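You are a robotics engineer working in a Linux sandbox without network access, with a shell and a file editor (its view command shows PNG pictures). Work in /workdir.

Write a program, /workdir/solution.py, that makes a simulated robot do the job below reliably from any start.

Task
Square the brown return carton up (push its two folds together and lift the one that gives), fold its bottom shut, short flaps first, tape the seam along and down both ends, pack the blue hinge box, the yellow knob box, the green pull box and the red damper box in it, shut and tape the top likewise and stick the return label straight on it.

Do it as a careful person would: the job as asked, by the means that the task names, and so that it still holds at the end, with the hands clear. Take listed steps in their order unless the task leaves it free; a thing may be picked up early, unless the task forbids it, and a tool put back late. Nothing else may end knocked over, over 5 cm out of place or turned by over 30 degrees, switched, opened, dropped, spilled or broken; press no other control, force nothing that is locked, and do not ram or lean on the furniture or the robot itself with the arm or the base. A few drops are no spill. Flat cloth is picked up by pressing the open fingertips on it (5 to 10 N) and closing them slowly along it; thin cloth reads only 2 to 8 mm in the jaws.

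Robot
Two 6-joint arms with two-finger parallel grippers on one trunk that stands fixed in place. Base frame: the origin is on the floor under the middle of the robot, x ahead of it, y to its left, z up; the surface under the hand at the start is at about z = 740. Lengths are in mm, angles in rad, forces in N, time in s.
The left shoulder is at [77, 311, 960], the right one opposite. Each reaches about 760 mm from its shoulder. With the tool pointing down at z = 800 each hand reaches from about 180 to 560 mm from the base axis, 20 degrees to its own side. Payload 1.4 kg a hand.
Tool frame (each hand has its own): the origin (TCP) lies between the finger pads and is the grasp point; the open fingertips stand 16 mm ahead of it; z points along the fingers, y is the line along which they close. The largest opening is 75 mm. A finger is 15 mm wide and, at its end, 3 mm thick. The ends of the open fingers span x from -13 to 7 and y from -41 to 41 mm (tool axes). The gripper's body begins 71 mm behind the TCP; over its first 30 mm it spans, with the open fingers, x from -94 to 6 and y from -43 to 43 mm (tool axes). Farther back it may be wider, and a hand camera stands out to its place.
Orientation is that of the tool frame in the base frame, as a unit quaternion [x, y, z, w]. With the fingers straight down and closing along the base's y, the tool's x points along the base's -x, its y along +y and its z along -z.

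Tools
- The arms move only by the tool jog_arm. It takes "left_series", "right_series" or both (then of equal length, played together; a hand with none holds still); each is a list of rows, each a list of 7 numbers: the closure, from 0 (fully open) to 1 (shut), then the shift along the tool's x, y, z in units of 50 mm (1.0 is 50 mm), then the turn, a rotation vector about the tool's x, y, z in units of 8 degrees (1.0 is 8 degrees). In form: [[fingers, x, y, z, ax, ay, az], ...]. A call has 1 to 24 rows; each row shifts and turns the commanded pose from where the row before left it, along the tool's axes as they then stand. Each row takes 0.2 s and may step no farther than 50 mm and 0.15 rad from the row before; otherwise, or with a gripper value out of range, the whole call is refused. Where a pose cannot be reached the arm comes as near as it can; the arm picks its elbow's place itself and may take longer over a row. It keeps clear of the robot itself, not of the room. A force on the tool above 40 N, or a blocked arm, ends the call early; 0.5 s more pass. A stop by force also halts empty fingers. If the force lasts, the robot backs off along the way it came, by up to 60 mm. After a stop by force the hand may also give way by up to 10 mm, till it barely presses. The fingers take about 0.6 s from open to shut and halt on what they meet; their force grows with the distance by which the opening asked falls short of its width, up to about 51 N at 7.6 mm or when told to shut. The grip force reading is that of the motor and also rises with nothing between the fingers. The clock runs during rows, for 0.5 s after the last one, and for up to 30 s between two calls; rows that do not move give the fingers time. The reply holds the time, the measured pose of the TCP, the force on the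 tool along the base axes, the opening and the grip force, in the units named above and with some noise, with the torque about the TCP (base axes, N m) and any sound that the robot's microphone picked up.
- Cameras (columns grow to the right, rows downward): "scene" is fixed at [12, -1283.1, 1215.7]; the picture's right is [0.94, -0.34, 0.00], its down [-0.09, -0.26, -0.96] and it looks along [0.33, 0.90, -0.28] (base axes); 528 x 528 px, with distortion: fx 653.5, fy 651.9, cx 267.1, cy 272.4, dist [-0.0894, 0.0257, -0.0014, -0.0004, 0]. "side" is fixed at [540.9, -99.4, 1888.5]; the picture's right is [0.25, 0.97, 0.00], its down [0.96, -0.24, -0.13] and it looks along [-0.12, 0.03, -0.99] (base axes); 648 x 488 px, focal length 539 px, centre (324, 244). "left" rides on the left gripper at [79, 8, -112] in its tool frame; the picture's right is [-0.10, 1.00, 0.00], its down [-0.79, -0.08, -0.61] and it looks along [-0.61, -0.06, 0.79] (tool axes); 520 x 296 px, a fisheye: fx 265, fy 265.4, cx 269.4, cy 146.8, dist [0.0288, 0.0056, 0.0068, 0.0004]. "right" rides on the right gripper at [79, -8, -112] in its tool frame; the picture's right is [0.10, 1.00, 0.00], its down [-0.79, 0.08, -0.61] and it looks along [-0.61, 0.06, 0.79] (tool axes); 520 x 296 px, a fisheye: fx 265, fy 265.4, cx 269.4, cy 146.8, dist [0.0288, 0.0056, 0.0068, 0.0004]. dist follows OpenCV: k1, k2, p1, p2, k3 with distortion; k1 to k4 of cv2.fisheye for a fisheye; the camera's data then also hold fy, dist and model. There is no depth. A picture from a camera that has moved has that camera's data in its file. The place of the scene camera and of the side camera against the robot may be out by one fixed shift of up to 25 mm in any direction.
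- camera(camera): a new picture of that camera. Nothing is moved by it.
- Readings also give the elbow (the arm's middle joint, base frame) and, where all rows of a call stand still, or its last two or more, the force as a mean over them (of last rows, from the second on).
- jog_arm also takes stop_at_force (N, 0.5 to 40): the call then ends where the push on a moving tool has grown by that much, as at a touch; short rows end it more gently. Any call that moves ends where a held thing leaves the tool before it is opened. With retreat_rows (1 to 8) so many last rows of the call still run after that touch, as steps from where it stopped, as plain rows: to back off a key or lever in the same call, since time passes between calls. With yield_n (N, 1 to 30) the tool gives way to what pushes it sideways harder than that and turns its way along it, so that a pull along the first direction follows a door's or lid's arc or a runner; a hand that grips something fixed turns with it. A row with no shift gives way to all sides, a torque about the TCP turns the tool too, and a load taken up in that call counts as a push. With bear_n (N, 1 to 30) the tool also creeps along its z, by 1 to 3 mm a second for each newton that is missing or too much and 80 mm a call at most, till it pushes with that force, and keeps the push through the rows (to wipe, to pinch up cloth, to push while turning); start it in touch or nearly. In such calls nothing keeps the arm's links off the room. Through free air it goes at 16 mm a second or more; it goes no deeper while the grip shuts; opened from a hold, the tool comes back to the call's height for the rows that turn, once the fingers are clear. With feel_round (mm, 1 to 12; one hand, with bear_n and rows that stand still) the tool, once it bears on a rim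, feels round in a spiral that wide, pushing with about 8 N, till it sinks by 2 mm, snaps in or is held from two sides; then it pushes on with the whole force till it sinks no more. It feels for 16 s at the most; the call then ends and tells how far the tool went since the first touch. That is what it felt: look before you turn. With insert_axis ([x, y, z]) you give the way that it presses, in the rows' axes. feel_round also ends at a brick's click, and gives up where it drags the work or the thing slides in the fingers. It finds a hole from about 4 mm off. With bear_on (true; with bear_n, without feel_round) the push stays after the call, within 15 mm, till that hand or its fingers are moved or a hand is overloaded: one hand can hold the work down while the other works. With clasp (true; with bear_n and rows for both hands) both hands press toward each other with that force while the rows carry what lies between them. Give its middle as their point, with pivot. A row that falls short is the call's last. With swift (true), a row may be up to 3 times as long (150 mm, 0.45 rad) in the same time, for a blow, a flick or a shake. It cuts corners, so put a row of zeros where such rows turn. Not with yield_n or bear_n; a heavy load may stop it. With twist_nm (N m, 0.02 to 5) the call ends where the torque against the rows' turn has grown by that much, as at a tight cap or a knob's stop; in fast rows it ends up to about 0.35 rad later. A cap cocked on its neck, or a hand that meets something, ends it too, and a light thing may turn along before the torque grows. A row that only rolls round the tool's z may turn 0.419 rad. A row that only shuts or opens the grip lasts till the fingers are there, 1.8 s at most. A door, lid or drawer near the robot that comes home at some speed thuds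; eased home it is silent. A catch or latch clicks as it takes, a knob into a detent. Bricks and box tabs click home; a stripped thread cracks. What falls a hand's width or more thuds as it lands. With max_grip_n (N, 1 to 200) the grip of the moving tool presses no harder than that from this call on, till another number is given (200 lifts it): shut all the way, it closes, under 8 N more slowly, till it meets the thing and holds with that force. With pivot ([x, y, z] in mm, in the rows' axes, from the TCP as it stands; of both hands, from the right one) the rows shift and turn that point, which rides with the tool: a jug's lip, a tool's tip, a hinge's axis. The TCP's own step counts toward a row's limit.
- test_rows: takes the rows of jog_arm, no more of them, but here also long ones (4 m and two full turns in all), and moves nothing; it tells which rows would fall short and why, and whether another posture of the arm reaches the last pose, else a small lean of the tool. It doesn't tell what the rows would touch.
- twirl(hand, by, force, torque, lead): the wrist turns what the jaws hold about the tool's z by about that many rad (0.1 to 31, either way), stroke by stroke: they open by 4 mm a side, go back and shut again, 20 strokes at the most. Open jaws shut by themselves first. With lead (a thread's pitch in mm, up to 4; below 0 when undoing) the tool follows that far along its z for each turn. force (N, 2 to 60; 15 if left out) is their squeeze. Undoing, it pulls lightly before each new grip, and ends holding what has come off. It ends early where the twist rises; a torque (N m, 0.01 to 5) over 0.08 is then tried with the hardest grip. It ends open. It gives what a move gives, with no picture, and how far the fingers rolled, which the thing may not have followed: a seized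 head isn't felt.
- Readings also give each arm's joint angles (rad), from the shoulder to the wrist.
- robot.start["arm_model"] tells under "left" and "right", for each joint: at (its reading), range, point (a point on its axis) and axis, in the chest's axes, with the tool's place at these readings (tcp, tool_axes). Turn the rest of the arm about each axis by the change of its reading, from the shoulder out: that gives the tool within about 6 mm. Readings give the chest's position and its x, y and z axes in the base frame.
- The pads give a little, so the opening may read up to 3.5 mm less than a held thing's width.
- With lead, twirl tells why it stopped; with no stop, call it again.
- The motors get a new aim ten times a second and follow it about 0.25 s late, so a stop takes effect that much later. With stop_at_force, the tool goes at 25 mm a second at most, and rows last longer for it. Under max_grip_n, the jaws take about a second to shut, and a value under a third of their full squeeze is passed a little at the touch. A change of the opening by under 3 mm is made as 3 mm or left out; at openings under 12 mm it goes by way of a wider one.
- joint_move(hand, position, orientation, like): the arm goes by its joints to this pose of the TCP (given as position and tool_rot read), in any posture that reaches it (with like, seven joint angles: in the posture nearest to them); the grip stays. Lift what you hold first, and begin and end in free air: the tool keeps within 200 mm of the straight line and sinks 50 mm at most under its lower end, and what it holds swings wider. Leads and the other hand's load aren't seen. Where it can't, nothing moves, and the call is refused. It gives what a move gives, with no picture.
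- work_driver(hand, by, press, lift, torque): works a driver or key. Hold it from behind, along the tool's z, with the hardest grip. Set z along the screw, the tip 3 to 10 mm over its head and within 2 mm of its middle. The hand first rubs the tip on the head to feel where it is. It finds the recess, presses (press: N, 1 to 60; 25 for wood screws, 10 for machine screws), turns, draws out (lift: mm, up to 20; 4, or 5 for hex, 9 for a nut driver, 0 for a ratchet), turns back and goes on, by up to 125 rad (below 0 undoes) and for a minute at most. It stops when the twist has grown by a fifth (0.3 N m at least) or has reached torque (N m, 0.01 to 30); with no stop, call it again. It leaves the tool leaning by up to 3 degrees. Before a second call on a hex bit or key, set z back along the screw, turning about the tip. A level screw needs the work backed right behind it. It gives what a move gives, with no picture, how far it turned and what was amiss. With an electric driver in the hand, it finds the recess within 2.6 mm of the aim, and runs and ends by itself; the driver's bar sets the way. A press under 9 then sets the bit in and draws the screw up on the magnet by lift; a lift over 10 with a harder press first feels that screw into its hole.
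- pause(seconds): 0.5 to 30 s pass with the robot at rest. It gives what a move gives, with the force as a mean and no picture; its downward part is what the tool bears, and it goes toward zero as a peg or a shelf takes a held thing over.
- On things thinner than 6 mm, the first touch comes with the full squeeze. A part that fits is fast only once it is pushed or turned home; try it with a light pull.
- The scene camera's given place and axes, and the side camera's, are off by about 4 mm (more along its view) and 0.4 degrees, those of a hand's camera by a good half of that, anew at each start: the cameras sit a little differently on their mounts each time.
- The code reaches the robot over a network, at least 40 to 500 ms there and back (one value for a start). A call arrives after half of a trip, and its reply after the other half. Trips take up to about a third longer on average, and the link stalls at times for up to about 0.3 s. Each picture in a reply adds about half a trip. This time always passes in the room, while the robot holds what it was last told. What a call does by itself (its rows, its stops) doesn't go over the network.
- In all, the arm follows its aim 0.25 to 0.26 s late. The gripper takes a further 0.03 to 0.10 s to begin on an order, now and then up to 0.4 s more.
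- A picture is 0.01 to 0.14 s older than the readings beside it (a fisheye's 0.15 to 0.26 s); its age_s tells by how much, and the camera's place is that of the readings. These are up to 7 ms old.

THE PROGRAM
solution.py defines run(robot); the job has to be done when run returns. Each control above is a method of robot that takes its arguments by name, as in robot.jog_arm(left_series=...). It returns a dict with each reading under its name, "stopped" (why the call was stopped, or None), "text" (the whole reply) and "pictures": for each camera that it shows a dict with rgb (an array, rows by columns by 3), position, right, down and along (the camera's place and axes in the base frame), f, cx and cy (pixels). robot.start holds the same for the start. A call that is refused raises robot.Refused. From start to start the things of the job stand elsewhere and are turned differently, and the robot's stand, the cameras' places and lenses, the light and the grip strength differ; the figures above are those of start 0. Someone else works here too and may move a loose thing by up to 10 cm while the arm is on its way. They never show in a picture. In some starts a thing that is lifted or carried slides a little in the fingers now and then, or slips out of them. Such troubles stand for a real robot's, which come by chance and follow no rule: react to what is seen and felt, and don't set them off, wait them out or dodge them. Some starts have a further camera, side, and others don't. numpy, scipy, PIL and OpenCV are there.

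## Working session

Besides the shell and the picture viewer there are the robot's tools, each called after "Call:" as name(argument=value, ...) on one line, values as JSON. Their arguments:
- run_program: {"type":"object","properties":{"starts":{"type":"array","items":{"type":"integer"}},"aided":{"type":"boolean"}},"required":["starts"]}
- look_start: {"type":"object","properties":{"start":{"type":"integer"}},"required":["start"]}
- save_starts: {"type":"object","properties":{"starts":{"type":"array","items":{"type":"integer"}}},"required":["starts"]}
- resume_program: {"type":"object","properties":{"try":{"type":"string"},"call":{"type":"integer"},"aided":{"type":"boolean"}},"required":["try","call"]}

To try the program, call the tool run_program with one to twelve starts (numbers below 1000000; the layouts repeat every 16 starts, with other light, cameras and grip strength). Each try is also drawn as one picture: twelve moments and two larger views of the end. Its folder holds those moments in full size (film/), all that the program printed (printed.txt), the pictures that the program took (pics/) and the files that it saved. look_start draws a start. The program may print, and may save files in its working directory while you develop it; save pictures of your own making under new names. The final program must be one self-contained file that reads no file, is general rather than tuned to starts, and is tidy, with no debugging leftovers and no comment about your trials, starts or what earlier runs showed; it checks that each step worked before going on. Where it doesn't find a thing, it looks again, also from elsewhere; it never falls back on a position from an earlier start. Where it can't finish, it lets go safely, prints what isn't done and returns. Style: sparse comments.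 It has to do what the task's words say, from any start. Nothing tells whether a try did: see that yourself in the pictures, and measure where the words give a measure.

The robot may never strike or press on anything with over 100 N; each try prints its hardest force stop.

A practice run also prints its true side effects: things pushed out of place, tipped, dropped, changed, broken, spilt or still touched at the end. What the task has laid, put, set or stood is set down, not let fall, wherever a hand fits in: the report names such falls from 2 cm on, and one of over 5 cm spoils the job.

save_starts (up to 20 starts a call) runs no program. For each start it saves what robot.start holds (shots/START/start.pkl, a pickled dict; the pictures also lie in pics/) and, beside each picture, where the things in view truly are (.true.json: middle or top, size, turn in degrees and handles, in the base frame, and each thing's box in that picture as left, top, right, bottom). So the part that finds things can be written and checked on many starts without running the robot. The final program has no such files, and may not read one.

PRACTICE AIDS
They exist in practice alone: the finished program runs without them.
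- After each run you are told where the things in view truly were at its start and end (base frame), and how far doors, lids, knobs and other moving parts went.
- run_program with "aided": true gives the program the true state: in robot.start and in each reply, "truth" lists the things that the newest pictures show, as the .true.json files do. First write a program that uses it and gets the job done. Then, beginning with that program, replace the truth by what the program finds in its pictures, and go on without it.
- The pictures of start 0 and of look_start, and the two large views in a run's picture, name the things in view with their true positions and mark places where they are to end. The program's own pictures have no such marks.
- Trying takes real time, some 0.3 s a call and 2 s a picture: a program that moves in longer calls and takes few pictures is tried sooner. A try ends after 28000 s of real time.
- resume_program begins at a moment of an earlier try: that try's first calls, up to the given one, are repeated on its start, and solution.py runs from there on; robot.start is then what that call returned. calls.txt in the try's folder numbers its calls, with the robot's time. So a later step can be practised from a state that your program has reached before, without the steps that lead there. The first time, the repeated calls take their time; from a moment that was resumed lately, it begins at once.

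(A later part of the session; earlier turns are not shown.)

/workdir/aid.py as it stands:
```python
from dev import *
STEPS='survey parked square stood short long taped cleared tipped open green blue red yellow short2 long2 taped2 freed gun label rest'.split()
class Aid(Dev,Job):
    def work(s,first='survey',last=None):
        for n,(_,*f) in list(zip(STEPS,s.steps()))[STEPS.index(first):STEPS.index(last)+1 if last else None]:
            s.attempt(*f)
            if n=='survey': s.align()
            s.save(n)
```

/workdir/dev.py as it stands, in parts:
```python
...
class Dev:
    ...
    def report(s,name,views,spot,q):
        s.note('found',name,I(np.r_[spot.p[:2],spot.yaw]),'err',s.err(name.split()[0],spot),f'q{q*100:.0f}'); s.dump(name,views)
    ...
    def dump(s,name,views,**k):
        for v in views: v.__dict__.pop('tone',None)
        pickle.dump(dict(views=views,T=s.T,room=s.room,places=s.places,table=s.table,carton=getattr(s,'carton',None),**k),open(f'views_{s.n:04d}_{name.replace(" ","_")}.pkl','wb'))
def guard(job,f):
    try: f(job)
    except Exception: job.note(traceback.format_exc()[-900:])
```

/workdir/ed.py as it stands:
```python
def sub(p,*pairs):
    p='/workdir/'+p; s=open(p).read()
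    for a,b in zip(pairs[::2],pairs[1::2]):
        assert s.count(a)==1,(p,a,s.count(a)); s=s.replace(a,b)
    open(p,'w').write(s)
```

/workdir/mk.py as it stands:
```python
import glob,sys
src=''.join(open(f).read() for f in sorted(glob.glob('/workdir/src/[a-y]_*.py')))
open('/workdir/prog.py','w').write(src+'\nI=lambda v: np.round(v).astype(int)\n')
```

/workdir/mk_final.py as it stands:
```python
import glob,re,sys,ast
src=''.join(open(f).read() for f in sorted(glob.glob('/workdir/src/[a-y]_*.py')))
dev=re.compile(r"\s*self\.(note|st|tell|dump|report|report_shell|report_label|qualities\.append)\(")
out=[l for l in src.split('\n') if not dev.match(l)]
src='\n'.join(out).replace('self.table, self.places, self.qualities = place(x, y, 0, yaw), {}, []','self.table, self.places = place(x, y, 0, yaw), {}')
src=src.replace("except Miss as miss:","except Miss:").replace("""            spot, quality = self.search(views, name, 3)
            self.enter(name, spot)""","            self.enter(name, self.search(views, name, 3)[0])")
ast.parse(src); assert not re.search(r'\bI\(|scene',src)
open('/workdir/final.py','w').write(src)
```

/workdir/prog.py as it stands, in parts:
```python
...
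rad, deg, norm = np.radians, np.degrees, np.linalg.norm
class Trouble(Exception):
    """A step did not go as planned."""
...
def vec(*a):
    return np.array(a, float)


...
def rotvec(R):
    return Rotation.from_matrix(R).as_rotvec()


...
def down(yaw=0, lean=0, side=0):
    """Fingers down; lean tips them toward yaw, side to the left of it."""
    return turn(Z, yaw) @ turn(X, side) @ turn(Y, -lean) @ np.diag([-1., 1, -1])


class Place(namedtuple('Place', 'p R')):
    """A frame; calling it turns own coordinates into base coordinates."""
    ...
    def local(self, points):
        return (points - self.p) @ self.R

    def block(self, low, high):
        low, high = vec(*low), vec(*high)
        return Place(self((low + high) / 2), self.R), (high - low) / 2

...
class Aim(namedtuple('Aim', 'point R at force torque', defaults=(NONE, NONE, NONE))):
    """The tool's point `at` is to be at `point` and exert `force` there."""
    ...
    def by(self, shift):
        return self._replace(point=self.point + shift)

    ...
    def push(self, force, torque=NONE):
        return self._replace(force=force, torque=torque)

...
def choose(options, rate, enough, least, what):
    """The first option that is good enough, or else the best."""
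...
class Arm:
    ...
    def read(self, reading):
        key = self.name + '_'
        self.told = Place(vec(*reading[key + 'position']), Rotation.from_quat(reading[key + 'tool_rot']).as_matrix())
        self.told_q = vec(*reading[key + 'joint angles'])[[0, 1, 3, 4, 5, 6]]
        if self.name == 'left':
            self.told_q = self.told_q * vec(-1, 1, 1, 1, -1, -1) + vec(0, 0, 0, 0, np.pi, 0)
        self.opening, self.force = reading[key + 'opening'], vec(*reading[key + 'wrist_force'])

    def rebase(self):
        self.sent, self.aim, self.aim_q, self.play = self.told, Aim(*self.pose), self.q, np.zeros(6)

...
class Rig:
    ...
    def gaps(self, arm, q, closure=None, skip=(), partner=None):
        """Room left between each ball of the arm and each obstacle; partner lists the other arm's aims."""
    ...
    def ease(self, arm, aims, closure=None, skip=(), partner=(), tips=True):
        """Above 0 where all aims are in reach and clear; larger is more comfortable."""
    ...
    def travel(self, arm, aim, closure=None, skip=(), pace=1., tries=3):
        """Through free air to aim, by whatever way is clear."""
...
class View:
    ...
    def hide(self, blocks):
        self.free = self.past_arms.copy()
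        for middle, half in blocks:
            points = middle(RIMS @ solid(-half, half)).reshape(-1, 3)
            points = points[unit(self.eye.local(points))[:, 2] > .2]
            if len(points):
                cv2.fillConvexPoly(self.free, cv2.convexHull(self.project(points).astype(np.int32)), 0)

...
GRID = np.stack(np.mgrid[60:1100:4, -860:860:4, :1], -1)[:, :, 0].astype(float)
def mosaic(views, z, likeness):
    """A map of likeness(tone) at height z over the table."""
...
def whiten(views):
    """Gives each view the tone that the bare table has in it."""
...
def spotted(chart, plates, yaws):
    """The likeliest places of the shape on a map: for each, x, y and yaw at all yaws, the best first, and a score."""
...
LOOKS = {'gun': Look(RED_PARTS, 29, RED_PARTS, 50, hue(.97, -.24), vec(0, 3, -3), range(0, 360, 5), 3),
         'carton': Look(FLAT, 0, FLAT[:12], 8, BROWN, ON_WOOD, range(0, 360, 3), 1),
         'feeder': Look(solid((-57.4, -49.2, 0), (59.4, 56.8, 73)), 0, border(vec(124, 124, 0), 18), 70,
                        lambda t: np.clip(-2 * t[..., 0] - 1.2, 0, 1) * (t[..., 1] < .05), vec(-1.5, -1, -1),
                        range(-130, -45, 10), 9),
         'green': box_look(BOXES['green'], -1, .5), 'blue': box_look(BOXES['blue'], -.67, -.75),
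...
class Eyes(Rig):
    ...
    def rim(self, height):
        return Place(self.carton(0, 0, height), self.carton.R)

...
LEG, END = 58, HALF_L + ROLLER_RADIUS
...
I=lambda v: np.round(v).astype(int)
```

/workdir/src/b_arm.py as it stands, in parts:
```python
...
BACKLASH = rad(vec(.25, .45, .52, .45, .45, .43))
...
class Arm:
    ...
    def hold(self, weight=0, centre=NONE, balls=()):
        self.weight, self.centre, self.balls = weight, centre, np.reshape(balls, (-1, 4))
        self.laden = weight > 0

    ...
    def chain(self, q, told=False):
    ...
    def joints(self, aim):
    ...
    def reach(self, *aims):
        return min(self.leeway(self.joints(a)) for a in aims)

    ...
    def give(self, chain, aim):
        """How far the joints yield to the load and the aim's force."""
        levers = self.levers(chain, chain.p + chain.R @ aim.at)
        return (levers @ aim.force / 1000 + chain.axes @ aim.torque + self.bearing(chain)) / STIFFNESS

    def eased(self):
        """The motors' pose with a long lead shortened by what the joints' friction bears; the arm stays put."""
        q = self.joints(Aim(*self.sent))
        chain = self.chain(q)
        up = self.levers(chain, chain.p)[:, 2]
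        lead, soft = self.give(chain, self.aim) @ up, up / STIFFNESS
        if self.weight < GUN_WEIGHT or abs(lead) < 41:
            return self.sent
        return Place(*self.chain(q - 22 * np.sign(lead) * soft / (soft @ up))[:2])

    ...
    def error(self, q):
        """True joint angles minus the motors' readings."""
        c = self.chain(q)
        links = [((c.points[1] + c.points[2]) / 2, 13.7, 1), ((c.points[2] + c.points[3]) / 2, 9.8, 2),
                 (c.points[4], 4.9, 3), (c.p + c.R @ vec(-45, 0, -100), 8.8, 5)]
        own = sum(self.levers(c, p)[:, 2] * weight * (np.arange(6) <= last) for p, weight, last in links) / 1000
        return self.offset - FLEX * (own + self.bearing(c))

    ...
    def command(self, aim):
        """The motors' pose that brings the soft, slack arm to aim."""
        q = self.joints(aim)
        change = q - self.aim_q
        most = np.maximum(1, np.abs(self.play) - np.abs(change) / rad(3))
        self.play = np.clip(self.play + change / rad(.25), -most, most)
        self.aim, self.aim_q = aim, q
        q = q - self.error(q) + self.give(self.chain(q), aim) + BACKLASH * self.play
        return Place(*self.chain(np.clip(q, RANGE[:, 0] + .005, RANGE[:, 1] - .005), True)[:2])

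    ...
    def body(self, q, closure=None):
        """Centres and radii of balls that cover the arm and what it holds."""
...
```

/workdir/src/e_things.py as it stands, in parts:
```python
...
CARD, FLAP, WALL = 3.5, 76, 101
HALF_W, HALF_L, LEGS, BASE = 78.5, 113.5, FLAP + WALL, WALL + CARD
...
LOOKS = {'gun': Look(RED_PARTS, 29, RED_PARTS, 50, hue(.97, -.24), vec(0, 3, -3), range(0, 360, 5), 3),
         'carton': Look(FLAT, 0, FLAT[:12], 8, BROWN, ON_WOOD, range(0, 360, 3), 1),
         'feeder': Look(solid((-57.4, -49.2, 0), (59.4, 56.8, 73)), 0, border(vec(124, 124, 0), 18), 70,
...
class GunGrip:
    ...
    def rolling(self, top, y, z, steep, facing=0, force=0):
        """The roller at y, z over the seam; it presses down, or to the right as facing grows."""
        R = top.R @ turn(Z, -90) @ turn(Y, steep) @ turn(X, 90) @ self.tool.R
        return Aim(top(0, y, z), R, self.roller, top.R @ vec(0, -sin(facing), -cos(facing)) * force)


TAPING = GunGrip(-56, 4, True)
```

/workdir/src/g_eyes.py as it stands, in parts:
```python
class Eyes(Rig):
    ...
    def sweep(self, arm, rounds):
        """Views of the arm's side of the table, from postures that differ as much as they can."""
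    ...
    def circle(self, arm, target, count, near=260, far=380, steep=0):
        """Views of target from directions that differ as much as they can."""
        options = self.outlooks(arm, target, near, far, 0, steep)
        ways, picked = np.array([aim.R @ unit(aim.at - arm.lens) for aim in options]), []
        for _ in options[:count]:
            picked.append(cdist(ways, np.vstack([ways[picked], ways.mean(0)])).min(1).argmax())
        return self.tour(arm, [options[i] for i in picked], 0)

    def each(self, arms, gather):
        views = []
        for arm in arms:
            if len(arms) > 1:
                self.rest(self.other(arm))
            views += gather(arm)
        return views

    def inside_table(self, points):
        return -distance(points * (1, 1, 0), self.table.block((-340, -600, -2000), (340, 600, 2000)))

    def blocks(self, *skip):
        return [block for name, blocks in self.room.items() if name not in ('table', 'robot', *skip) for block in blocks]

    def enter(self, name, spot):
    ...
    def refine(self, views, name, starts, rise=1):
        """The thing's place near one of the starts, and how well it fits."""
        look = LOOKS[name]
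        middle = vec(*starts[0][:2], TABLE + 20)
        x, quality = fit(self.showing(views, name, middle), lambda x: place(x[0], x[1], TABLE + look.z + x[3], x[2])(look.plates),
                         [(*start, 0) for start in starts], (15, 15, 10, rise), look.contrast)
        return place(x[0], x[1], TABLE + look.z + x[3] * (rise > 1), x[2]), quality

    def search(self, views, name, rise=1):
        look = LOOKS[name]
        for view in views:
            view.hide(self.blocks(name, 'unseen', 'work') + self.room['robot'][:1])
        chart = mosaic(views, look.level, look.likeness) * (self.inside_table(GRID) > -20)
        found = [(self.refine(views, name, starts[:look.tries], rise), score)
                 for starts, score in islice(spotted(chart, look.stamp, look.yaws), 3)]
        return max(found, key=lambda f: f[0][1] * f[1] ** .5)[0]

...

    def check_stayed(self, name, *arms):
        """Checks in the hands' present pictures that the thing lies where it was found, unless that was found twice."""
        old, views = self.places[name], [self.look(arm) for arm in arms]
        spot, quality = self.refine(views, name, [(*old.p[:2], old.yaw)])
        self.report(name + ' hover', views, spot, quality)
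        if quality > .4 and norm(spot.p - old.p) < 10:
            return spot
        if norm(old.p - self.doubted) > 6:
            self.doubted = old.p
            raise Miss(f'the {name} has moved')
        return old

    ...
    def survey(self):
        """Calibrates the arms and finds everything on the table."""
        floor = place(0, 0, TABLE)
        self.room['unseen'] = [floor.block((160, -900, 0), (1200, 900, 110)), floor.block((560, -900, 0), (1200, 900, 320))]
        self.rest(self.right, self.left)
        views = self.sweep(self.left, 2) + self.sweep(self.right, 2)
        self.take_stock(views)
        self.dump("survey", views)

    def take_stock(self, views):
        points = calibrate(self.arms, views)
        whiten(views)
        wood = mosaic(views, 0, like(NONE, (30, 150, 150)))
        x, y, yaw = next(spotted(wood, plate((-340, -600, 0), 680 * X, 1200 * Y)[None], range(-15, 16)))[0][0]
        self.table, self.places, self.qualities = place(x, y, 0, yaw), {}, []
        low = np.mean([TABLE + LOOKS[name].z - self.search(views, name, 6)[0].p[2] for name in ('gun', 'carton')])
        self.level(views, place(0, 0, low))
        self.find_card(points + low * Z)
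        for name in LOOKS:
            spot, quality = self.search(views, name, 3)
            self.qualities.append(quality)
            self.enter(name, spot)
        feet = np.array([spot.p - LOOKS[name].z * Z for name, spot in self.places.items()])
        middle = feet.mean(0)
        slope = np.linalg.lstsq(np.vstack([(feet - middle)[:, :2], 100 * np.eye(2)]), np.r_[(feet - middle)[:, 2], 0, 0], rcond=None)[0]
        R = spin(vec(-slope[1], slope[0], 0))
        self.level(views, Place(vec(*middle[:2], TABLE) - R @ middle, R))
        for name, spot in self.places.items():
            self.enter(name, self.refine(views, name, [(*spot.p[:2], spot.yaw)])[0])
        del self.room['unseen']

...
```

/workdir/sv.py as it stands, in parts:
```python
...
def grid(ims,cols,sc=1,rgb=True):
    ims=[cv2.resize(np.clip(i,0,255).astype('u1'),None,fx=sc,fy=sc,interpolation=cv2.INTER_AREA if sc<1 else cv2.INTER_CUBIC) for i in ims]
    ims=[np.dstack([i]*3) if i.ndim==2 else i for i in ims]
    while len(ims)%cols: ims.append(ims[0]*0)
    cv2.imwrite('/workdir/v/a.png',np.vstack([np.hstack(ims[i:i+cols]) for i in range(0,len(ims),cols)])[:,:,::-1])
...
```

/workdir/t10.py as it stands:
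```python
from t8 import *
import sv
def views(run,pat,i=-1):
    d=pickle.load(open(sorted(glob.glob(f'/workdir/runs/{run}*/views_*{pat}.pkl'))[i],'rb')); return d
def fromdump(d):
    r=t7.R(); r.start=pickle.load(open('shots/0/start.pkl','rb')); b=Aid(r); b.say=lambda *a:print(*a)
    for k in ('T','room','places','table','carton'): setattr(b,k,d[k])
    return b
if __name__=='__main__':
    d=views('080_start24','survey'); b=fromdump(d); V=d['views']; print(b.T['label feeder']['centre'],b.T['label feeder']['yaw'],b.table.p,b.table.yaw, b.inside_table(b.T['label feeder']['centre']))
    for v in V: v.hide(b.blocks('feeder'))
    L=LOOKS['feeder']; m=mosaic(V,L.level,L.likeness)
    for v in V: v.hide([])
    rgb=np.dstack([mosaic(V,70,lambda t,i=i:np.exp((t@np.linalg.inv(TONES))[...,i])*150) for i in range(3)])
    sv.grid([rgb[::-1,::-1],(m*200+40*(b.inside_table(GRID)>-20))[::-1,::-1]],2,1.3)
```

```bash
cd /workdir && python3 - <<'E'
from ed import sub
s=open('src/g_eyes.py').read()
a=s.index('    def search('); b=s.index('    def check_stayed')
s=s[:a]+'''    def search(self, views, name, rise=1, odds=lambda points: 1):
        """Tries the likeliest places on the table's map, and more of them while none fits well."""
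        look, found = LOOKS[name], []
        for view in views:
            view.hide(self.blocks(name, 'unseen', 'work') + self.room['robot'][:1])
        chart = mosaic(views, look.level, look.likeness) * (self.inside_table(GRID) > -20) * odds(GRID)
        for starts, score in islice(spotted(chart, look.stamp, look.yaws), 10):
            spot, quality = self.refine(views, name, starts[:look.tries], rise)
            found.append((spot, quality * odds(spot.p) * (self.inside_table(spot.p) > 5), score))
            if len(found) > 2 and max(f[1] for f in found) > .45:
                break
        return max(found, key=lambda f: f[1] * f[2] ** .5)[:2]

    def judge(self, views, name, stray):
        """The thing's place, given that it has hardly strayed farther than that."""
        whiten(views)
        old = self.places[name]
        anew = self.search(views, name, odds=lambda points: 1 / (1 + (norm((points - old.p)[..., :2], axis=-1) / stray) ** 4))
        return max(anew, self.refine(views, name, [(*old.p[:2], old.yaw)]), key=lambda found: found[1])

    def find(self, name, *arms):
        """Looks at the thing from near by, and from farther round if it does not show."""
        look = LOOKS[name]
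        middle = self.places[name]((look.plates.min((0, 1)) + look.plates.max((0, 1))) / 2)
        for stray, gather in ((220, lambda arm: self.circle(arm, middle, 4 // len(arms))),
                              (300, lambda arm: self.circle(arm, middle, 5, 380, 480)), (900, lambda arm: self.sweep(arm, 1))):
            self.views = self.each(arms, gather)
            spot, quality = self.judge(self.views, name, stray)
            self.report(name, self.views, spot, quality)
            if quality > .4:
                self.enter(name, spot)
                return spot
        raise Trouble(f'the {name} is not to be seen')

'''+s[b:]
open('src/g_eyes.py','w').write(s)
sub('src/g_eyes.py','''            self.qualities.append(quality)
            self.enter(name, spot)
''','''            self.qualities.append(quality)
            if quality < .35:
                raise Trouble(f'the {name} is not to be seen')
            self.enter(name, spot)
''','''        self.room['unseen'] = [floor.block((160, -900, 0), (1200, 900, 110)), floor.block((560, -900, 0), (1200, 900, 320))]
''','''        self.room = {'robot': self.room['robot'], 'table': self.room['table'],
                     'unseen': [floor.block((160, -900, 0), (1200, 900, 110)), floor.block((560, -900, 0), (1200, 900, 320))]}
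''')
sub('mk_final.py','''.replace("""            spot, quality = self.search(views, name, 3)
            self.enter(name, spot)""","            self.enter(name, self.search(views, name, 3)[0])")''','')
E
python3 mk.py; grep -h "\] survey" runs/09[0-5]*/log.txt runs/08[78]*/log.txt | sed -E 's/ +/ /g; s/\[ /[/g' | cut -c1-220; ls runs/095_start41/*yellow*; cat t19.py | head -30
```

```text
[113 157s] survey [-9 0 0] -0.0 gun [-2 0 0] q82 carton [0 -1 -1] q57 feeder [-2 0 1] q73 green [1 0 -1] q69 blue [0 1 0] q87 red [-1 0 0] q75 yellow [0 1 0] q63
[113 148s] survey [-9 2 0] 0.2 gun [1 0 0] q76 carton [-1 -1 0] q54 feeder [3 0 0] q71 green [2 -1 0] q52 blue [-1 1 0] q66 red [0 -1 1] q75 yellow [1 1 0] q64
[112 174s] survey [-10 2 0] 0.2 gun [0 0 0] q76 carton [0 0 0] q47 feeder [-140 455 -15] q20 green [0 0 1] q67 blue [0 0 0] q79 red [0 1 0] q68 yellow [0 0 -1] q69
[112 173s] survey [-14 0 0] 0.2 gun [1 0 0] q84 carton [0 -1 0] q54 feeder [2 2 0] q76 green [1 0 0] q60 blue [0 0 0] q80 red [0 0 0] q76 yellow [-1 1 2] q65
[113 142s] survey [7 0 0] 0.2 gun [0 1 0] q77 carton [-1 -1 0] q47 feeder [0 0 0] q76 green [1 0 1] q66 blue [0 0 0] q73 red [0 0 -1] q59 yellow [0 0 0] q69
[113 151s] survey [-5 0 0] 0.5 gun [0 0 0] q83 carton [0 -1 0] q58 feeder [0 0 0] q74 green [1 0 0] q65 blue [0 1 0] q74 red [0 1 0] q76 yellow [0 0 0] q68
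[113 193s] survey [-13 0 0] 0.1 gun [2 1 0] q82 carton [0 -1 0] q51 feeder [3 3 0] q74 green [1 0 0] q59 blue [0 0 0] q82 red [-1 1 1] q70 yellow [0 0 1] q62
[112 151s] survey [-16 -2 0] 0.1 gun [-2 0 0] q79 carton [-1 -1 0] q52 feeder [-3 0 0] q73 green [2 0 0] q56 blue [0 1 0] q82 red [-1 0 0] q63 yellow [-1 0 0] q65
[112 171s] survey [-10 -1 0] 0.4 gun [-1 0 0] q85 carton [-1 -1 0] q60 feeder [-1 0 0] q80 green [1 0 0] q68 blue [0 0 0] q88 red [0 0 1] q63 yellow [0 0 0] q71
[112 158s] survey [2 0 0] -0.4 gun [-1 1 0] q81 carton [0 -1 0] q57 feeder [-1 1 0] q64 green [0 0 0] q70 blue [0 1 0] q82 red [0 0 -1] q85 yellow [0 0 1] q70
[112 154s] survey [-4 -1 0] 0.6 gun [-1 0 0] q85 carton [0 0 0] q58 feeder [-1 0 0] q72 green [1 0 0] q70 blue [0 0 0] q75 red [0 1 0] q74 yellow [0 0 0] q69
[112 169s] survey [-11 -1 0] 0.0 gun [-1 0 0] q83 carton [0 -1 -1] q48 feeder [-1 1 0] q78 green [0 0 0] q71 blue [1 1 0] q87 red [-1 0 0] q72 yellow [0 0 0] q64
[112 159s] survey [-11 1 0] -0.2 gun [1 0 0] q85 carton [-1 0 0] q57 feeder [0 0 1] q78 green [1 0 0] q65 blue [0 0 0] q87 red [0 0 0] q83 yellow [0 1 0] q65
[112 150s] survey [1 0 0] 0.4 gun [0 0 0] q80 carton [-1 -1 0] q54 feeder [-1 0 0] q74 green [0 0 0] q69 blue [1 0 0] q82 red [1 0 0] q65 yellow [-1 0 0] q61
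[112 158s] survey [2 1 0] -0.4 gun [-1 1 0] q82 carton [0 -1 0] q57 feeder [-1 1 0] q60 green [0 0 0] q69 blue [0 1 0] q82 red [0 0 -1] q84 yellow [0 0 1] q69
[112 154s] survey [-3 1 0] -0.2 gun [0 0 0] q84 carton [0 -2 0] q55 feeder [0 1 1] q68 green [0 1 0] q61 blue [-1 0 0] q76 red [2 1 0] q59 yellow [0 0 0] q68
[113 151s] survey [-5 0 0] 0.5 gun [0 0 0] q84 carton [0 -1 0] q58 feeder [0 0 0] q73 green [1 0 0] q67 blue [-1 1 0] q74 red [0 0 0] q75 yellow [0 0 1] q68
[112 169s] survey [-8 -6 0] -0.0 gun [-1 0 0] q78 carton [47 -22 -91] q32 feeder [-1 0 1] q64 green [0 0 0] q66 blue [0 0 1] q87 red [0 0 0] q77 yellow [0 0 0] q67
[113 192s] survey [-13 1 0] 0.1 gun [2 1 0] q81 carton [0 -1 0] q52 feeder [3 2 0] q74 green [1 0 0] q59 blue [0 0 0] q82 red [-1 1 0] q70 yellow [0 0 1] q62
[113 146s] survey [-18 1 0] -0.2 gun [0 -1 0] q75 carton [-1 -1 0] q54 feeder [1 0 0] q71 green [3 1 0] q54 blue [0 1 0] q79 red [-1 0 0] q64 yellow [-1 0 0] q66
runs/095_start41/views_0590_yellow.pkl
from t10 import *
d=views('095_start36','survey'); b=fromdump(d); V=d['views']; t=b.T['label feeder']; print(t['centre'],t['yaw'],b.places['feeder'])
for v in V: v.hide(b.blocks('feeder')+b.room['robot'][:1])
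L=LOOKS['feeder']; m=mosaic(V,L.level,L.likeness)
ch=m*(b.inside_table(GRID)>-20)
for st,sc in islice(spotted(ch,L.stamp,L.yaws),6): print(I(st[0]),round(float(sc),1),round(b.refine(V,'feeder',st[:L.tries],3)[1],2))
for v in V: v.hide([])
rgb=np.dstack([mosaic(V,70,lambda t,i=i:np.exp((t@np.linalg.inv(TONES))[...,i])*150) for i in range(3)])
d=views('095_start41','0639_blue'); d0=views('095_start41','0614_blue')
print(d0['T']['blue hinge box'],d['T']['blue hinge box'],d['T']['yellow knob box'])
sv.grid([rgb[::-1,::-1],(m*200+40*(b.inside_table(GRID)>-20))[::-1,::-1]]+[v.rgb for v in d['views'][:2]],2,1)
```

```bash
cd /workdir && cat > t.py <<'E'
from t10 import *
for run,name in (('095_start36','feeder'),('088_start46','carton')):
    d=views(run,'survey'); b=fromdump(d); V=d['views']; b.room.pop(name); t=time.time()
    s,q=b.search(V,name,3); print(run,name,b.err(name,s),round(q,2),round(time.time()-t,1))
    L=LOOKS[name]
    for v in V: v.hide(b.blocks(name)+b.room['robot'][:1])
    ch=mosaic(V,L.level,L.likeness)*(b.inside_table(GRID)>-20)
    if name=='carton':
        print(b.T['carton']['centre'],b.T['carton']['yaw'])
        for st,sc in islice(spotted(ch,L.stamp,L.yaws),3): print(I(st[:14]).tolist(),round(float(sc),1))
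        sv.grid([(ch*250)[::-1,::-1]],1,1.3)
d=views('095_start41','0590_yellow'); b=fromdump(d); print(b.places['yellow'].p, b.T['yellow knob box']['centre'])
s,q=b.judge(d['views'],'yellow',220); print(b.err('yellow',s),q)
E
python3 t.py
```

```text
095_start36 feeder [-9  3  0] 0.64 2.3
088_start46 carton [-13   0   0] 0.52 3.1
[460. 101. 742.] -102.0
[[448, 100, 258], [444, 100, 261], [452, 100, 255], [444, 104, 264], [452, 100, 252], [440, 112, 267], [468, 96, 249], [456, 84, 171], [432, 104, 270], [448, 104, 246], [456, 84, 168], [436, 44, 81], [456, 84, 174], [436, 44, 78]] 293.0
[[420, -44, 81], [420, -48, 78], [416, -44, 75], [424, -44, 84], [412, -44, 72], [432, -48, 87], [400, -40, 69], [436, -44, 90], [396, -36, 66], [432, 12, 258], [428, -8, 261], [432, 12, 255], [392, -36, 63], [444, -44, 93]] 259.3
[[432, 24, 78], [432, 24, 81], [436, 40, 258], [436, 40, 261], [432, 28, 75], [440, 40, 255], [432, 16, 84], [432, 40, 264], [436, 32, 72], [440, 40, 252], [440, 36, 87], [416, 16, 69], [448, 36, 171], [424, 44, 267]] 158.2
[441.9 508.4 759. ] [441.9 508.5 759. ]
[ 0 -1 -1] 0.6468697295772246
```

```bash
cd /workdir && python3 - <<'E'
from ed import sub
sub('src/b_arm.py','''    def eased(self):''','''    def lead(self, aim):
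        q = self.joints(aim)
        return q - self.error(q) + self.give(self.chain(q), aim)

    def eased(self):''','''        q = q - self.error(q) + self.give(self.chain(q), aim) + BACKLASH * self.play
''','''        q = self.lead(aim) + BACKLASH * self.play
''')
sub('src/e_things.py','range(0, 360, 3), 1)','range(0, 360, 3), 10)')
E
python3 mk.py; grep -h -A3 "\] hold \[" runs/095_start39/log.txt | cut -c1-250 | tail -12; grep "meet\|TROUBLE" runs/095_start39/log.txt runs/095_start34/log.txt | cut -c1-330 | head; cat > t.py <<'E'
from t10 import *
def load(run,ck):
    r=t7.R(); r.start=pickle.load(open('shots/0/start.pkl','rb')); b=Aid(r); b.load(run,ck); return b
for run in ('095_start39','095_start34','095_start40','095_start46'):
  for ck,h in (('long',LEGS),('long2',BASE)):
    b=load(run,ck); left,right=b.arms; right.hold(*TAPING.load); right.closure=1; left.closure=1; top=b.rim(h+CARD)
    def way(steep,f=0): return [TAPING.rolling(top, END, z, steep,90,f) for z in (-10, -LEG)]
    low = choose(range(0, 26, 5), lambda steep: b.ease(right, way(steep), skip=['carton']), 8, -8, 'to end the tape')
    holds = list(product((20, -20), (-10, -40), (45, 35, 55), (0, -20), (0, 40)))
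    def H(o): y,yaw,lean,side,x=o; return Aim(top(x, y, 0), down(yaw, lean, side), vec(3, 0, 16))
    old=lambda o: min(3 * left.reach(H(o), H(o).by(30 * Z)), b.gaps(left, left.joints(H(o).by(-30 * Z)), 1, ['carton'], way(low)).min())
    def new(o):
        a=H(o); bl,sl=left.body(left.lead(a.push(top.R@vec(0,3.5,-11)))); g=[]
        for w in way(low)+way(low,7):
            br,sr=right.body(right.lead(w)); n=len(sr)-len(right.balls); g.append((cdist(bl,br[:n])-sl[:,None]-sr[:n]).min())
        return min(g)
    true=lambda o: b.gaps(left, left.joints(H(o)), 1, ['carton'], way(low)).min()
    o=choose(holds,old,50,25,''); best=max(holds,key=lambda o:min(3*left.reach(H(o),H(o).by(30*Z)),new(o),true(o)))
    print(run,ck,I(top.p),round(top.yaw),'low',low,o,I([old(o),new(o),true(o)]),'best',best,I([3*left.reach(H(best),H(best).by(30*Z)),new(best),true(best)]))
E
python3 t.py
```

```text
[469 868s]  carton [354 -92 866] yaw -85 tilt 90 | bb 90 bt 2 fb 91 lb 95 lw 90 rb 94 rw 90 | red tape gun [403 177 968] -85.8 91
[472 871s]  heard: rip
--
[1286 2265s] hold [-0. 20.  0.] [ 70 -12 -71]
[1288 2272s]  left hand out of reach, approached as far as the arm can: row 3 (row 3: the arm would meet the other arm; short by 8.0 mm and 0.0 rad)
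[1289 2273s]  left hand out of reach, approached as far as the arm can: row 1 (row 1: the arm would meet the other arm; short by 38.0 mm and 0.087 rad)
[1290 2274s]  left hand out of reach, approached as far as the arm can: row 1 (row 1: the arm would meet the other arm; short by 32.0 mm and 0.087 rad)
--
[1536 2650s] hold [-0. 20.  0.] [ 70 -12 -71]
[1538 2656s]  left hand out of reach, approached as far as the arm can: row 3 (row 3: the arm would meet the other arm; short by 11.0 mm and 0.0 rad)
[1539 2658s]  left hand out of reach, approached as far as the arm can: row 1 (row 1: the arm would meet the other arm; short by 44.0 mm and 0.07 rad)
[1540 2659s]  left hand out of reach, approached as far as the arm can: row 1 (row 1: the arm would meet the other arm; short by 34.0 mm and 0.07 rad)
runs/095_start39/log.txt:[1288 2272s]  left hand out of reach, approached as far as the arm can: row 3 (row 3: the arm would meet the other arm; short by 8.0 mm and 0.0 rad)
runs/095_start39/log.txt:[1289 2273s]  left hand out of reach, approached as far as the arm can: row 1 (row 1: the arm would meet the other arm; short by 38.0 mm and 0.087 rad)
runs/095_start39/log.txt:[1290 2274s]  left hand out of reach, approached as far as the arm can: row 1 (row 1: the arm would meet the other arm; short by 32.0 mm and 0.087 rad)
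runs/095_start39/log.txt:[1291 2275s]  left hand out of reach, approached as far as the arm can: row 1 (row 1: the arm would meet the other arm; short by 48.0 mm and 0.14 rad)
runs/095_start39/log.txt:[1292 2276s]  left hand out of reach, approached as far as the arm can: row 1 (row 1: the arm would meet the other arm; short by 48.0 mm and 0.14 rad)
runs/095_start39/log.txt:[1295 2278s]  left hand out of reach, approached as far as the arm can: row 1 (row 1: the arm would meet the other arm; short by 32.0 mm and 0.087 rad) right hand out of reach, approached as far as the arm can: row 1 (row 1: the arm would meet the other arm; short by 3.0 mm and 0.0 rad)
runs/095_start39/log.txt:[1296 2279s]  left hand out of reach, approached as far as the arm can: row 1 (row 1: the arm would meet the other arm; short by 35.0 mm and 0.105 rad) right hand out of reach, approached as far as the arm can: row 1 (row 1: the arm would meet the other arm; short by 7.0 mm and 0.017 rad)
runs/095_start39/log.txt:[1297 2280s]  left hand out of reach, approached as far as the arm can: row 1 (row 1: the arm would meet the other arm; short by 36.0 mm and 0.105 rad) right hand out of reach, approached as far as the arm can: row 1 (row 1: the arm would meet the other arm; short by 9.0 mm and 0.035 rad)
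runs/095_start39/log.txt:[1298 2281s]  left hand out of reach, approached as far as the arm can: row 1 (row 1: the arm would meet the other arm; short by 37.0 mm and 0.105 rad) right hand out of reach, approached as far as the arm can: row 1 (row 1: the arm would meet the other arm; short by 13.0 mm and 0.07 rad)
runs/095_start39/log.txt:[1299 2282s]  left hand out of reach, approached as far as the arm can: row 1 (row 1: the arm would meet the other arm; short by 26.0 mm and 0.087 rad) right hand out of reach, approached as far as the arm can: row 1 (row 1: the arm would meet the other arm; short by 7.0 mm and 0.035 rad)
095_start39 long [431 -85 920] 5 low 0 (20, -10, 45, 0, 0) [57 50 59] best (20, -10, 45, 0, 0) [162  50  59]
095_start39 long2 [437 -83 848] 8 low 20 (20, -10, 45, 0, 0) [39 31 43] best (20, -10, 45, 0, 0) [163  31  43]
095_start34 long [432 -86 920] 6 low 0 (20, -10, 45, 0, 0) [59 52 61] best (20, -10, 45, 0, 0) [168  52  61]
095_start34 long2 [433 -82 848] 6 low 5 (20, -10, 45, 0, 0) [54 43 60] best (20, -10, 35, 0, 0) [165  52  73]
095_start40 long [440 -88 920] 6 low 0 (20, -10, 45, 0, 0) [54 50 64] best (20, -10, 45, 0, 0) [149  50  64]
095_start40 long2 [431 -84 848] 7 low 15 (-20, -40, 45, 0, 0) [49 16 56] best (20, -10, 35, 0, 0) [146  39  52]
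095_start46 long [436 -88 920] 6 low 0 (20, -10, 45, 0, 0) [59 48 64] best (20, -10, 45, 0, 0) [161  48  64]
095_start46 long2 [438 -81 848] 7 low 15 (-20, -40, 45, 0, 0) [52 25 56] best (20, -10, 35, -20, 0) [216  37  39]
```

```bash
cd /workdir && cat > t23.py <<'E'
from t10 import *
def load(run,ck):
    r=t7.R(); r.start=pickle.load(open('shots/0/start.pkl','rb')); b=Aid(r); b.load(run,ck); return b
N='up1 up2 elbow el2 f80 f135 f190 wrist w0 w60'.split()+[f'fin{i//2}' for i in range(10)]+[f'palm{i}' for i in range(9)]+'motor1 motor2 arm15 arm45 cam'.split()
def told_body(a,q):
    seat=a.seat; a.seat=Place(a.base,np.eye(3)); o=a.body(q); a.seat=seat; n=len(N); return o[0][:n],o[1][:n]
if __name__=='__main__':
  for run,low,o,f in (('095_start39',15,(20,-10,45,0,0),0),('095_start40',15,(-20,-40,45,0,0),1),('095_start46',15,(-20,-40,45,0,0),1),('095_start34',5,(20,-10,45,0,0),1)):
    b=load(run,'long2'); left,right=b.arms; right.hold(*TAPING.load); right.closure=1; left.closure=1; top=b.rim(BASE+CARD)
    y,yaw,lean,side,x=o; a=Aim(top(x, y, 0 if f else 11), down(yaw, lean, side), vec(3, 0, 16))
    bl,sl=told_body(left,left.lead(a.push(top.R@vec(0,3.5,-11)*f)))
    G=np.min([(lambda br,sr:cdist(bl,br)-sl[:,None]-sr)(*told_body(right,right.lead(TAPING.rolling(top,END+5*(not f),z,low,90,F)))) for z,F in (((-10,0),(-12,7),(-58,7)) if f else ((-10,0),))],0)
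    print(run,[(N[i],N[j],round(G[i,j])) for i,j in zip(*np.unravel_index(np.argsort(G.ravel())[:7],G.shape))])
    print('   ease',[round(b.ease(right,[TAPING.rolling(top,END,z,s) for z in (-10,-LEG)],skip=['carton'])) for s in range(0,26,5)],'reach',[round(right.reach(*[TAPING.rolling(top,END,z,s) for z in (-10,-LEG)])) for s in range(0,26,5)],I(deg(right.joints(TAPING.rolling(top,END,-LEG,0)))),I(deg(right.offset)))
E
python3 t23.py; grep -h "roller\|hold" runs/095_start39/log.txt | sed -n 17,22p | cut -c1-150
```

```text
095_start39 [('f190', 'el2', 38), ('f190', 'f80', 38), ('f135', 'el2', 50), ('f135', 'f80', 51), ('wrist', 'el2', 52), ('wrist', 'f80', 54), ('f190', 'f135', 69)]
   ease [-6, 1, 2, 7, 17, 30] reach [18, 23, 23, 23, 24, 24] [ 72  93  41 -43 149 -89] [ 0  0  0 -2  0  2]
095_start40 [('cam', 'cam', 11), ('up1', 'w60', 35), ('up2', 'w60', 39), ('arm45', 'cam', 42), ('f135', 'f80', 46), ('f190', 'f80', 52), ('cam', 'arm45', 52)]
   ease [-2, 3, 3, 8, 18, 30] reach [20, 20, 20, 20, 21, 21] [ 73  91  46 -46 152 -90] [ 0  0  0 -2  0 -4]
095_start46 [('cam', 'cam', 26), ('up2', 'w60', 38), ('f135', 'f80', 41), ('up1', 'w60', 42), ('f190', 'f80', 48), ('f80', 'f80', 49), ('f135', 'f135', 55)]
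   ease [0, 7, 8, 13, 22, 34] reach [18, 21, 21, 21, 22, 22] [ 72  93  40 -42 151 -88] [0 0 0 1 0 1]
095_start34 [('f190', 'f80', 35), ('f190', 'el2', 36), ('f135', 'el2', 47), ('wrist', 'f80', 47), ('wrist', 'el2', 48), ('f135', 'f80', 52), ('cam', 'f135', 60)]
   ease [0, 8, 9, 13, 23, 34] reach [13, 21, 22, 23, 23, 23] [ 72  96  35 -40 152 -89] [ 1  1  0 -1  1  0]
[1483 2590s] roller [   0 -120  -16] [-126  -17   80  -90    6] [-0.8 -0.1  0.3] [0. 0. 0.]
[1500 2608s] roller [ -3 -95   6] [-93  12  78   0  12] [0.9 0.4 0. ] [0. 0. 0.]
[1503 2611s] roller [ -2 -71   7] [-70  12  70   0  12] [1.4 0.8 0. ] [0. 0. 0.]
[1534 2648s] roller [  0 130   1] [130   0  15  90   0] [ 0.6 -0.6 -0.9] [0. 0. 0.]
[1536 2650s] roller [  0 131 -10] [130 -10  15  90   0] [ 0.6 -0.7 -1.1] [0. 0. 0.]
[1536 2650s] hold [-0. 20.  0.] [ 70 -12 -71]
```

```bash
cd /workdir && sed -n '/CHECKPOINT long2/,/CHECKPOINT taped2/p' runs/095_start34/log.txt | grep -v "rip\|found" | sed -E 's/ +/ /g; s/\[ /[/g' | cut -c1-190 | sed -n 8,45p; grep -l "meet the other" runs/*/log.txt | tr '\n' ' '
```

```text
[1173 1852s] roller [-3 -95 8] [-93 12 78 0 12] [1.4 0.4 0. ] [0. 0. 0.]
[1176 1854s] roller [0 -70 8] [-70 12 70 0 12] [1.5 0.8 0. ] [0. 0. 0.]
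[1207 1885s] roller [0 131 -1] [130 0 15 90 0] [0.7 -0.4 -0.5] [0. 0. 0.]
[1211 1888s] roller [0 130 -10] [130 -10 5 90 0] [0.7 -0.1 -0.5] [0. 0. 0.]
[1211 1888s] hold [0. 20. 0.] [70 -12 -71]
[1217 1898s] hold l [422 -59 843] miss [10 -3 5] [-1 -1 0] F [-4 3 10] o 0
[1218 1898s] carton [508 -73 792] yaw -84 tilt 90 | bb 90 bt 90 fb 90 ft 90 lb 90 lt 90 lw 89 rb 90 rt 94 rw 89 | red tape gun [397 180 905] -84.8 91
[1223 1901s] right hand out of reach, approached as far as the arm can: row 1 (row 1: the arm would meet the other arm; short by 12.0 mm and 0.052 rad)
[1224 1902s] left hand out of reach, approached as far as the arm can: row 1 (row 1: the arm would meet the other arm; short by 8.0 mm and 0.035 rad) right hand out of reach, approached as f
[1225 1903s] left hand out of reach, approached as far as the arm can: row 1 (row 1: the arm would meet the other arm; short by 21.0 mm and 0.052 rad) right hand out of reach, approached as 
[1226 1904s] stopped in row 1 (left hand): the arm was blocked (hand on something outside); the commanded pose is now the measured one left hand out of reach, approached as far as the arm ca
[1226 1904s] at l [-51 34 97 13 59 -32] p [427 -48 861] told [430 -61 868] sent [404 -53 811] F [0 0 0] o 0
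[1227 1904s] carton [510 -74 792] yaw -84 tilt 90 | bb 90 bt 90 fb 90 ft 90 lb 90 lt 90 lw 89 rb 90 rt 94 rw 89
[1227 1904s] TROUBLE stopped in row 1 (left hand): the arm was blocked (hand on something outside); the commanded pose is now the measured one ['<lambda>', 'tape', 'end_tape', 'roll', 'follo
[1232 1910s] the right forearm leant on something, up to 9 N: 
[1233 1915s] the right forearm leant on something, up to 5 N: 
[1234 1921s] the right forearm leant on something, up to 4 N: heard: snap
[1260 1966s] shell [436 -85 6 1 60 92 39 91] err [2 0 0 0 -30 2 -51 -3] q64
[1260 1966s] AGAIN stopped in row 1 (left hand): the arm was blocked (hand on something outside); the commanded pose is now the measured one
[1260 1966s] off [3.1 -0.3 1.4]
[1278 1990s] gun r [359 -346 762] miss [0 0 0] [0 0 0] F [0 0 0] o 22
[1293 2006s] hub 10957 0.02
[1296 2014s] flattened l [423 -61 840] miss [12 -14 8] [-4 -2 0] F [-3 3 22] o 38
[1297 2014s] carton [509 -76 792] yaw -84 tilt 90 | bb 90 bt 90 fb 90 ft 90 lb 90 lt 90 lw 89 rb 90 rt 94 rw 89 | red tape gun [452 -304 1097] -75.8 93
[1317 2031s] roller [-1 -118 -18] [-126 -17 80 -90 6] [3.1 0.3 -3.1] [0. 0. 0.]
[1334 2045s] roller [-1 -93 9] [-91 12 78 0 12] [2.6 0.5 0. ] [0. 0. 0.]
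[1337 2048s] roller [0 -70 10] [-70 12 70 0 12] [2.7 0.6 0. ] [0. 0. 0.]
[1368 2080s] roller [-1 131 -1] [130 0 15 90 0] [1.1 -0.9 -1. ] [0. 0. 0.]
[1372 2083s] roller [0 131 -12] [130 -10 5 90 0] [0.9 -0.7 -0.8] [0. 0. 0.]
[1372 2083s] hold [0. 20. 0.] [70 -12 -71]
[1378 2093s] hold l [431 -65 843] miss [3 0 5] [0 -1 0] F [-1 2 10] o 0
[1379 2093s] carton [509 -76 792] yaw -84 tilt 90 | bb 90 bt 90 fb 90 ft 90 lb 90 lt 90 lw 89 rb 90 rt 94 rw 89 | red tape gun [402 175 903] -84.8 91
[1383 2096s] right hand out of reach, approached as far as the arm can: row 1 (row 1: the arm would meet the other arm; short by 10.0 mm and 0.052 rad)
[1384 2096s] right hand out of reach, approached as far as the arm can: row 1 (row 1: the arm would meet the other arm; short by 19.0 mm and 0.087 rad)
[1385 2097s] right hand out of reach, approached as far as the arm can: row 1 (row 1: the arm would meet the other arm; short by 17.0 mm and 0.087 rad)
[1386 2098s] right hand out of reach, approached as far as the arm can: row 1 (row 1: the arm would meet the other arm; short by 15.0 mm and 0.087 rad)
[1387 2099s] right hand out of reach, approached as far as the arm can: row 1 (row 1: the arm would meet the other arm; short by 15.0 mm and 0.087 rad)
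[1388 2100s] right hand out of reach, approached as far as the arm can: row 1 (row 1: the arm would meet the other arm; short by 16.0 mm and 0.087 rad)
runs/023_start12/log.txt runs/068_start12/log.txt runs/076_start12/log.txt runs/078_start16/log.txt runs/079_start25/log.txt runs/095_start34/log.txt runs/095_start39/log.txt 
```

```bash
cd /workdir && cat > t.py <<'E'
from t23 import *
holds=list(product((45,20,0,-20,-45),(10,-10,-25,-40,-55),(15,25,35,45),(20,0,-20),(0,25,45)))
S=[]
for run,ck,h in (('095_start39','long2',BASE),('095_start40','long2',BASE),('095_start34','long2',BASE),('095_start46','long',LEGS)):
    b=load(run,ck); left,right=b.arms; right.hold(*TAPING.load); right.closure=1; left.closure=1; top=b.rim(h+CARD)
    def way(steep,f=0): return [TAPING.rolling(top, END, z, steep,90,f) for z in (-10, -LEG)]
    low = choose(range(0, 26, 5), lambda steep: b.ease(right, way(steep), skip=['carton']), 8, -8, 'to end the tape')
    RB=[told_body(right,right.lead(w)) for w in way(low)+way(low,7)]; RT=[right.body(right.joints(w)) for w in way(low)]
    R=[]
    for y,yaw,lean,side,x in holds:
        a=Aim(top(x, y, 0), down(yaw, lean, side), vec(3, 0, 16)); bl,sl=told_body(left,left.lead(a.push(top.R@vec(0,3.5,-11))))
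        G=np.min([cdist(bl,br)-sl[:,None]-sr for br,sr in RB],0); bt,st=left.body(left.joints(a))
        R.append([left.reach(a,a.by(35*Z)),G[:10,:10].min(),G[:-3,:-3].min(),min((cdist(bt,br)-st[:,None]-sr).min() for br,sr in RT),b.gaps(left,left.joints(a),1,['carton'],[])[len(left.balls):].min()])
    S.append(R)
S=np.array(S); m=S.min(0); sc=np.min([3*m[:,0]+10,m[:,1]-15,m[:,2],m[:,3]+10],0)
for i in np.argsort(-sc)[:16]: print(holds[i],I(m[i]),I(S[:,i,1]),I(S[:,i,3]))
E
python3 t.py
```

```text
(45, -25, 35, 0, 0) [ 46  37  37  33 109] [42 37 64 45] [33 42 54 54]
(45, -40, 35, 0, 0) [ 48  37  37  19 109] [50 37 71 44] [19 26 39 43]
(20, -10, 35, -20, 0) [ 57  37  37  34 108] [41 37 63 46] [34 40 45 48]
(45, 10, 35, -20, 25) [ 53  37  37  15 108] [45 37 67 46] [15 24 39 41]
(45, 10, 25, -20, 0) [ 44  36  36  14 108] [50 36 70 42] [14 23 41 47]
(45, -10, 35, 0, 0) [ 39  36  36  39 109] [38 36 64 42] [39 53 56 56]
(45, -10, 35, -20, 0) [ 59  41  41  10 108] [43 41 66 54] [10 19 33 36]
(0, -55, 45, 0, 0) [ 58  35  35  12 108] [38 35 57 44] [12 21 25 26]
(20, -40, 45, 0, 25) [ 58  34  34  18 108] [40 34 61 43] [18 27 32 34]
(45, -25, 45, 0, 45) [ 58  34  34  21 108] [44 34 66 42] [21 30 39 40]
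(20, -25, 45, -20, 25) [ 66  34  34  15 107] [41 34 68 45] [15 22 27 30]
(0, -10, 35, -20, 0) [ 52  34  34  38 108] [43 34 62 41] [38 52 58 58]
(20, -25, 35, 0, 0) [ 41  33  33  37 109] [39 33 65 38] [37 54 70 55]
(20, 10, 45, -20, 45) [ 55  33  33  38 107] [33 33 50 42] [38 43 49 52]
(20, -25, 45, 0, 25) [ 56  33  33  40 108] [33 35 51 45] [40 50 56 58]
(20, -40, 45, -20, 0) [ 64  35  35   8 107] [43 35 69 46] [ 8 19 25 28]
```

```bash
cd /workdir && cat > solution.py <<'E'
import sys; sys.path.insert(0,'/workdir')
from aid import *
def main(b):
    st=b.robot.start; b.load('095_start39','long2'); b.T={}; left,right=b.arms
    for a in b.arms: a.read(st); a.rebase()
    b.room['carton']=[]; top=b.rim(BASE+CARD); rng=np.random.default_rng(1); out=[]
    b.travel(left,ALOFT,1); b.travel(right,TAPING.rolling(top,END,30,15),.7)
    def rows(arm,poses):
        s=arm.sent; R=[]
        for p in poses: R.append([arm.closure,*(s.local(p.p)/50).tolist(),*(deg(rotvec(s.R.T@p.R))/8).tolist()]); s=p
        return R
    cmd=lambda arm,q: Place(*arm.chain(q,True)[:2])
    for i in range(500):
        low=rng.choice([0,10,20]); z,f=[(-10,0),(-12,7),(-58,7)][i%3]
        o=rng.uniform((-45,-55,15,-25,-10),(60,10,50,15,45)); y,yaw,lean,side,x=o
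        a=Aim(top(x,y,0),down(yaw,lean,side),vec(3,0,16))
        if left.reach(a,a.by(120*Z),a.by(-60*Z))<3: continue
        right.hold(*TAPING.load); qr=right.lead(TAPING.rolling(top,END,z,low,90,f)); right.hold()
        ql=[left.lead(a.by(dz*Z).push(top.R@vec(0,3.5,-11))) for dz in (200,120,*range(90,-100,-10))]
        ql[0]=(left.q+ql[1])/2
        r=b.robot.test_rows(left_series=rows(left,[cmd(left,q) for q in ql]),right_series=rows(right,[cmd(right,qr)]*len(ql)))
        out.append((o,low,z,f,ql,qr,{k:v for k,v in r.items() if k!='pictures'}))
    pickle.dump(out,open('tests.pkl','wb'))
def run(robot): guard(Aid(robot),main)
E
```

```text
(no output)
```

Call:
run_program(starts=[39], aided=true)

```text
start 39: the program ran to its end; ended at 110 s after 335 calls; force stops 0; side effects: none; picture: runs/103_start39/film.png
truly, at the start (base frame, mm): brown return carton middle [379.0, 83.0, 742.0], turned -79.0 degrees; blue hinge box middle [249.0, 327.0, 759.0], turned -96.0 degrees; brown return carton inside top [335.0, 74.0, 818.0], turned -79.0 degrees; yellow knob box middle [352.0, 354.0, 759.0], turned -150.0 degrees; green pull box middle [617.0, 332.0, 755.0], turned 133.0 degrees; red damper box middle [488.0, 337.0, 754.0], turned -85.0 degrees; return label middle [504.0, -416.0, 815.0], turned -109.0 degrees; label feeder middle [528.0, -425.0, 777.0], turned -109.0 degrees; red tape gun middle [501.0, -260.0, 769.0], turned 6.0 degrees; brown return carton right bottom flap middle [331.0, -115.0, 744.0], turned to -0.0 degrees (shut 90.0, open 0.0); brown return carton back bottom flap middle [320.0, -81.0, 751.0], turned to 0.0 degrees (shut 90.0, open 0.0); brown return carton right wall middle [414.0, -99.0, 744.0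], turned to 2.0 degrees (shut 90.0, open 0.0); brown return carton back wall middle [408.0, -64.0, 751.0], turned to 178.0 degrees (shut 90.0, open 0.0); brown return carton back top flap middle [495.0, -47.0, 751.0], turned to 0.0 degrees (shut 90.0, open 0.0)
truly, at the end (base frame, mm): brown return carton middle [379.0, 83.0, 742.0], turned -79.0 degrees; blue hinge box middle [249.0, 327.0, 759.0], turned -96.0 degrees; brown return carton inside top [335.0, 74.0, 818.0], turned -79.0 degrees; yellow knob box middle [352.0, 354.0, 759.0], turned -150.0 degrees; green pull box middle [617.0, 332.0, 755.0], turned 133.0 degrees; red damper box middle [488.0, 337.0, 754.0], turned -85.0 degrees; return label middle [504.0, -416.0, 815.0], turned -109.0 degrees; brown return carton left top flap middle [455.0, 134.0, 748.0], turned to 0.0 degrees (shut 90.0, open 0.0); brown return carton left wall middle [372.0, 117.0, 748.0], turned to 2.0 degrees (shut 90.0, open 0.0); brown return carton front top flap middle [466.0, 100.0, 742.0], turned to 0.0 degrees (shut 90.0, open 0.0); brown return carton left bottom flap middle [288.0, 101.0, 748.0], turned to 0.0 degrees (shut 90.0, open 0.0); brown return carton front bottom flap middle [291.0, 66.0, 742.0], turned to 0.0 degrees (shut 90.0, open 0.0); brown return carton back top flap middle [495.0, -47.0, 751.0], turned to 0.0 degrees (shut 90.0, open 0.0); brown return carton back wall middle [408.0, -64.0, 751.0], turned to 178.0 degrees (shut 90.0, open 0.0); brown return carton back bottom flap middle [320.0, -81.0, 751.0], turned to 0.0 degrees (shut 90.0, open 0.0); carton leaflet middle [781.0, 12.0, 873.0], turned -90.0 degrees
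truly, parts that move: brown return carton right bottom flap turns from 90 (shut) to 0 (open) degrees: -0 at the start, -0 to -0 on the way, -0 at the end; brown return carton back bottom flap turns from 90 (shut) to 0 (open) degrees: 0 at the start, 0 to 0 on the way, 0 at the end; brown return carton right wall turns from 90 (shut) to 0 (open) degrees: 2 at the start, 2 to 2 on the way, 2 at the end; brown return carton back wall turns from 90 (shut) to 0 (open) degrees: 178 at the start, 178 to 178 on the way, 178 at the end; brown return carton back top flap turns from 90 (shut) to 0 (open) degrees: 0 at the start, 0 to 0 on the way, 0 at the end; brown return carton left top flap turns from 90 (shut) to 0 (open) degrees: 0 at the start, 0 to 0 on the way, 0 at the end; brown return carton left wall turns from 90 (shut) to 0 (open) degrees: 2 at the start, 2 to 2 on the way, 2 at the end; brown return carton front top flap turns from 90 (shut) to 0 (open) degrees: 0 at the start, 0 to 0 on the way, 0 at the end
```

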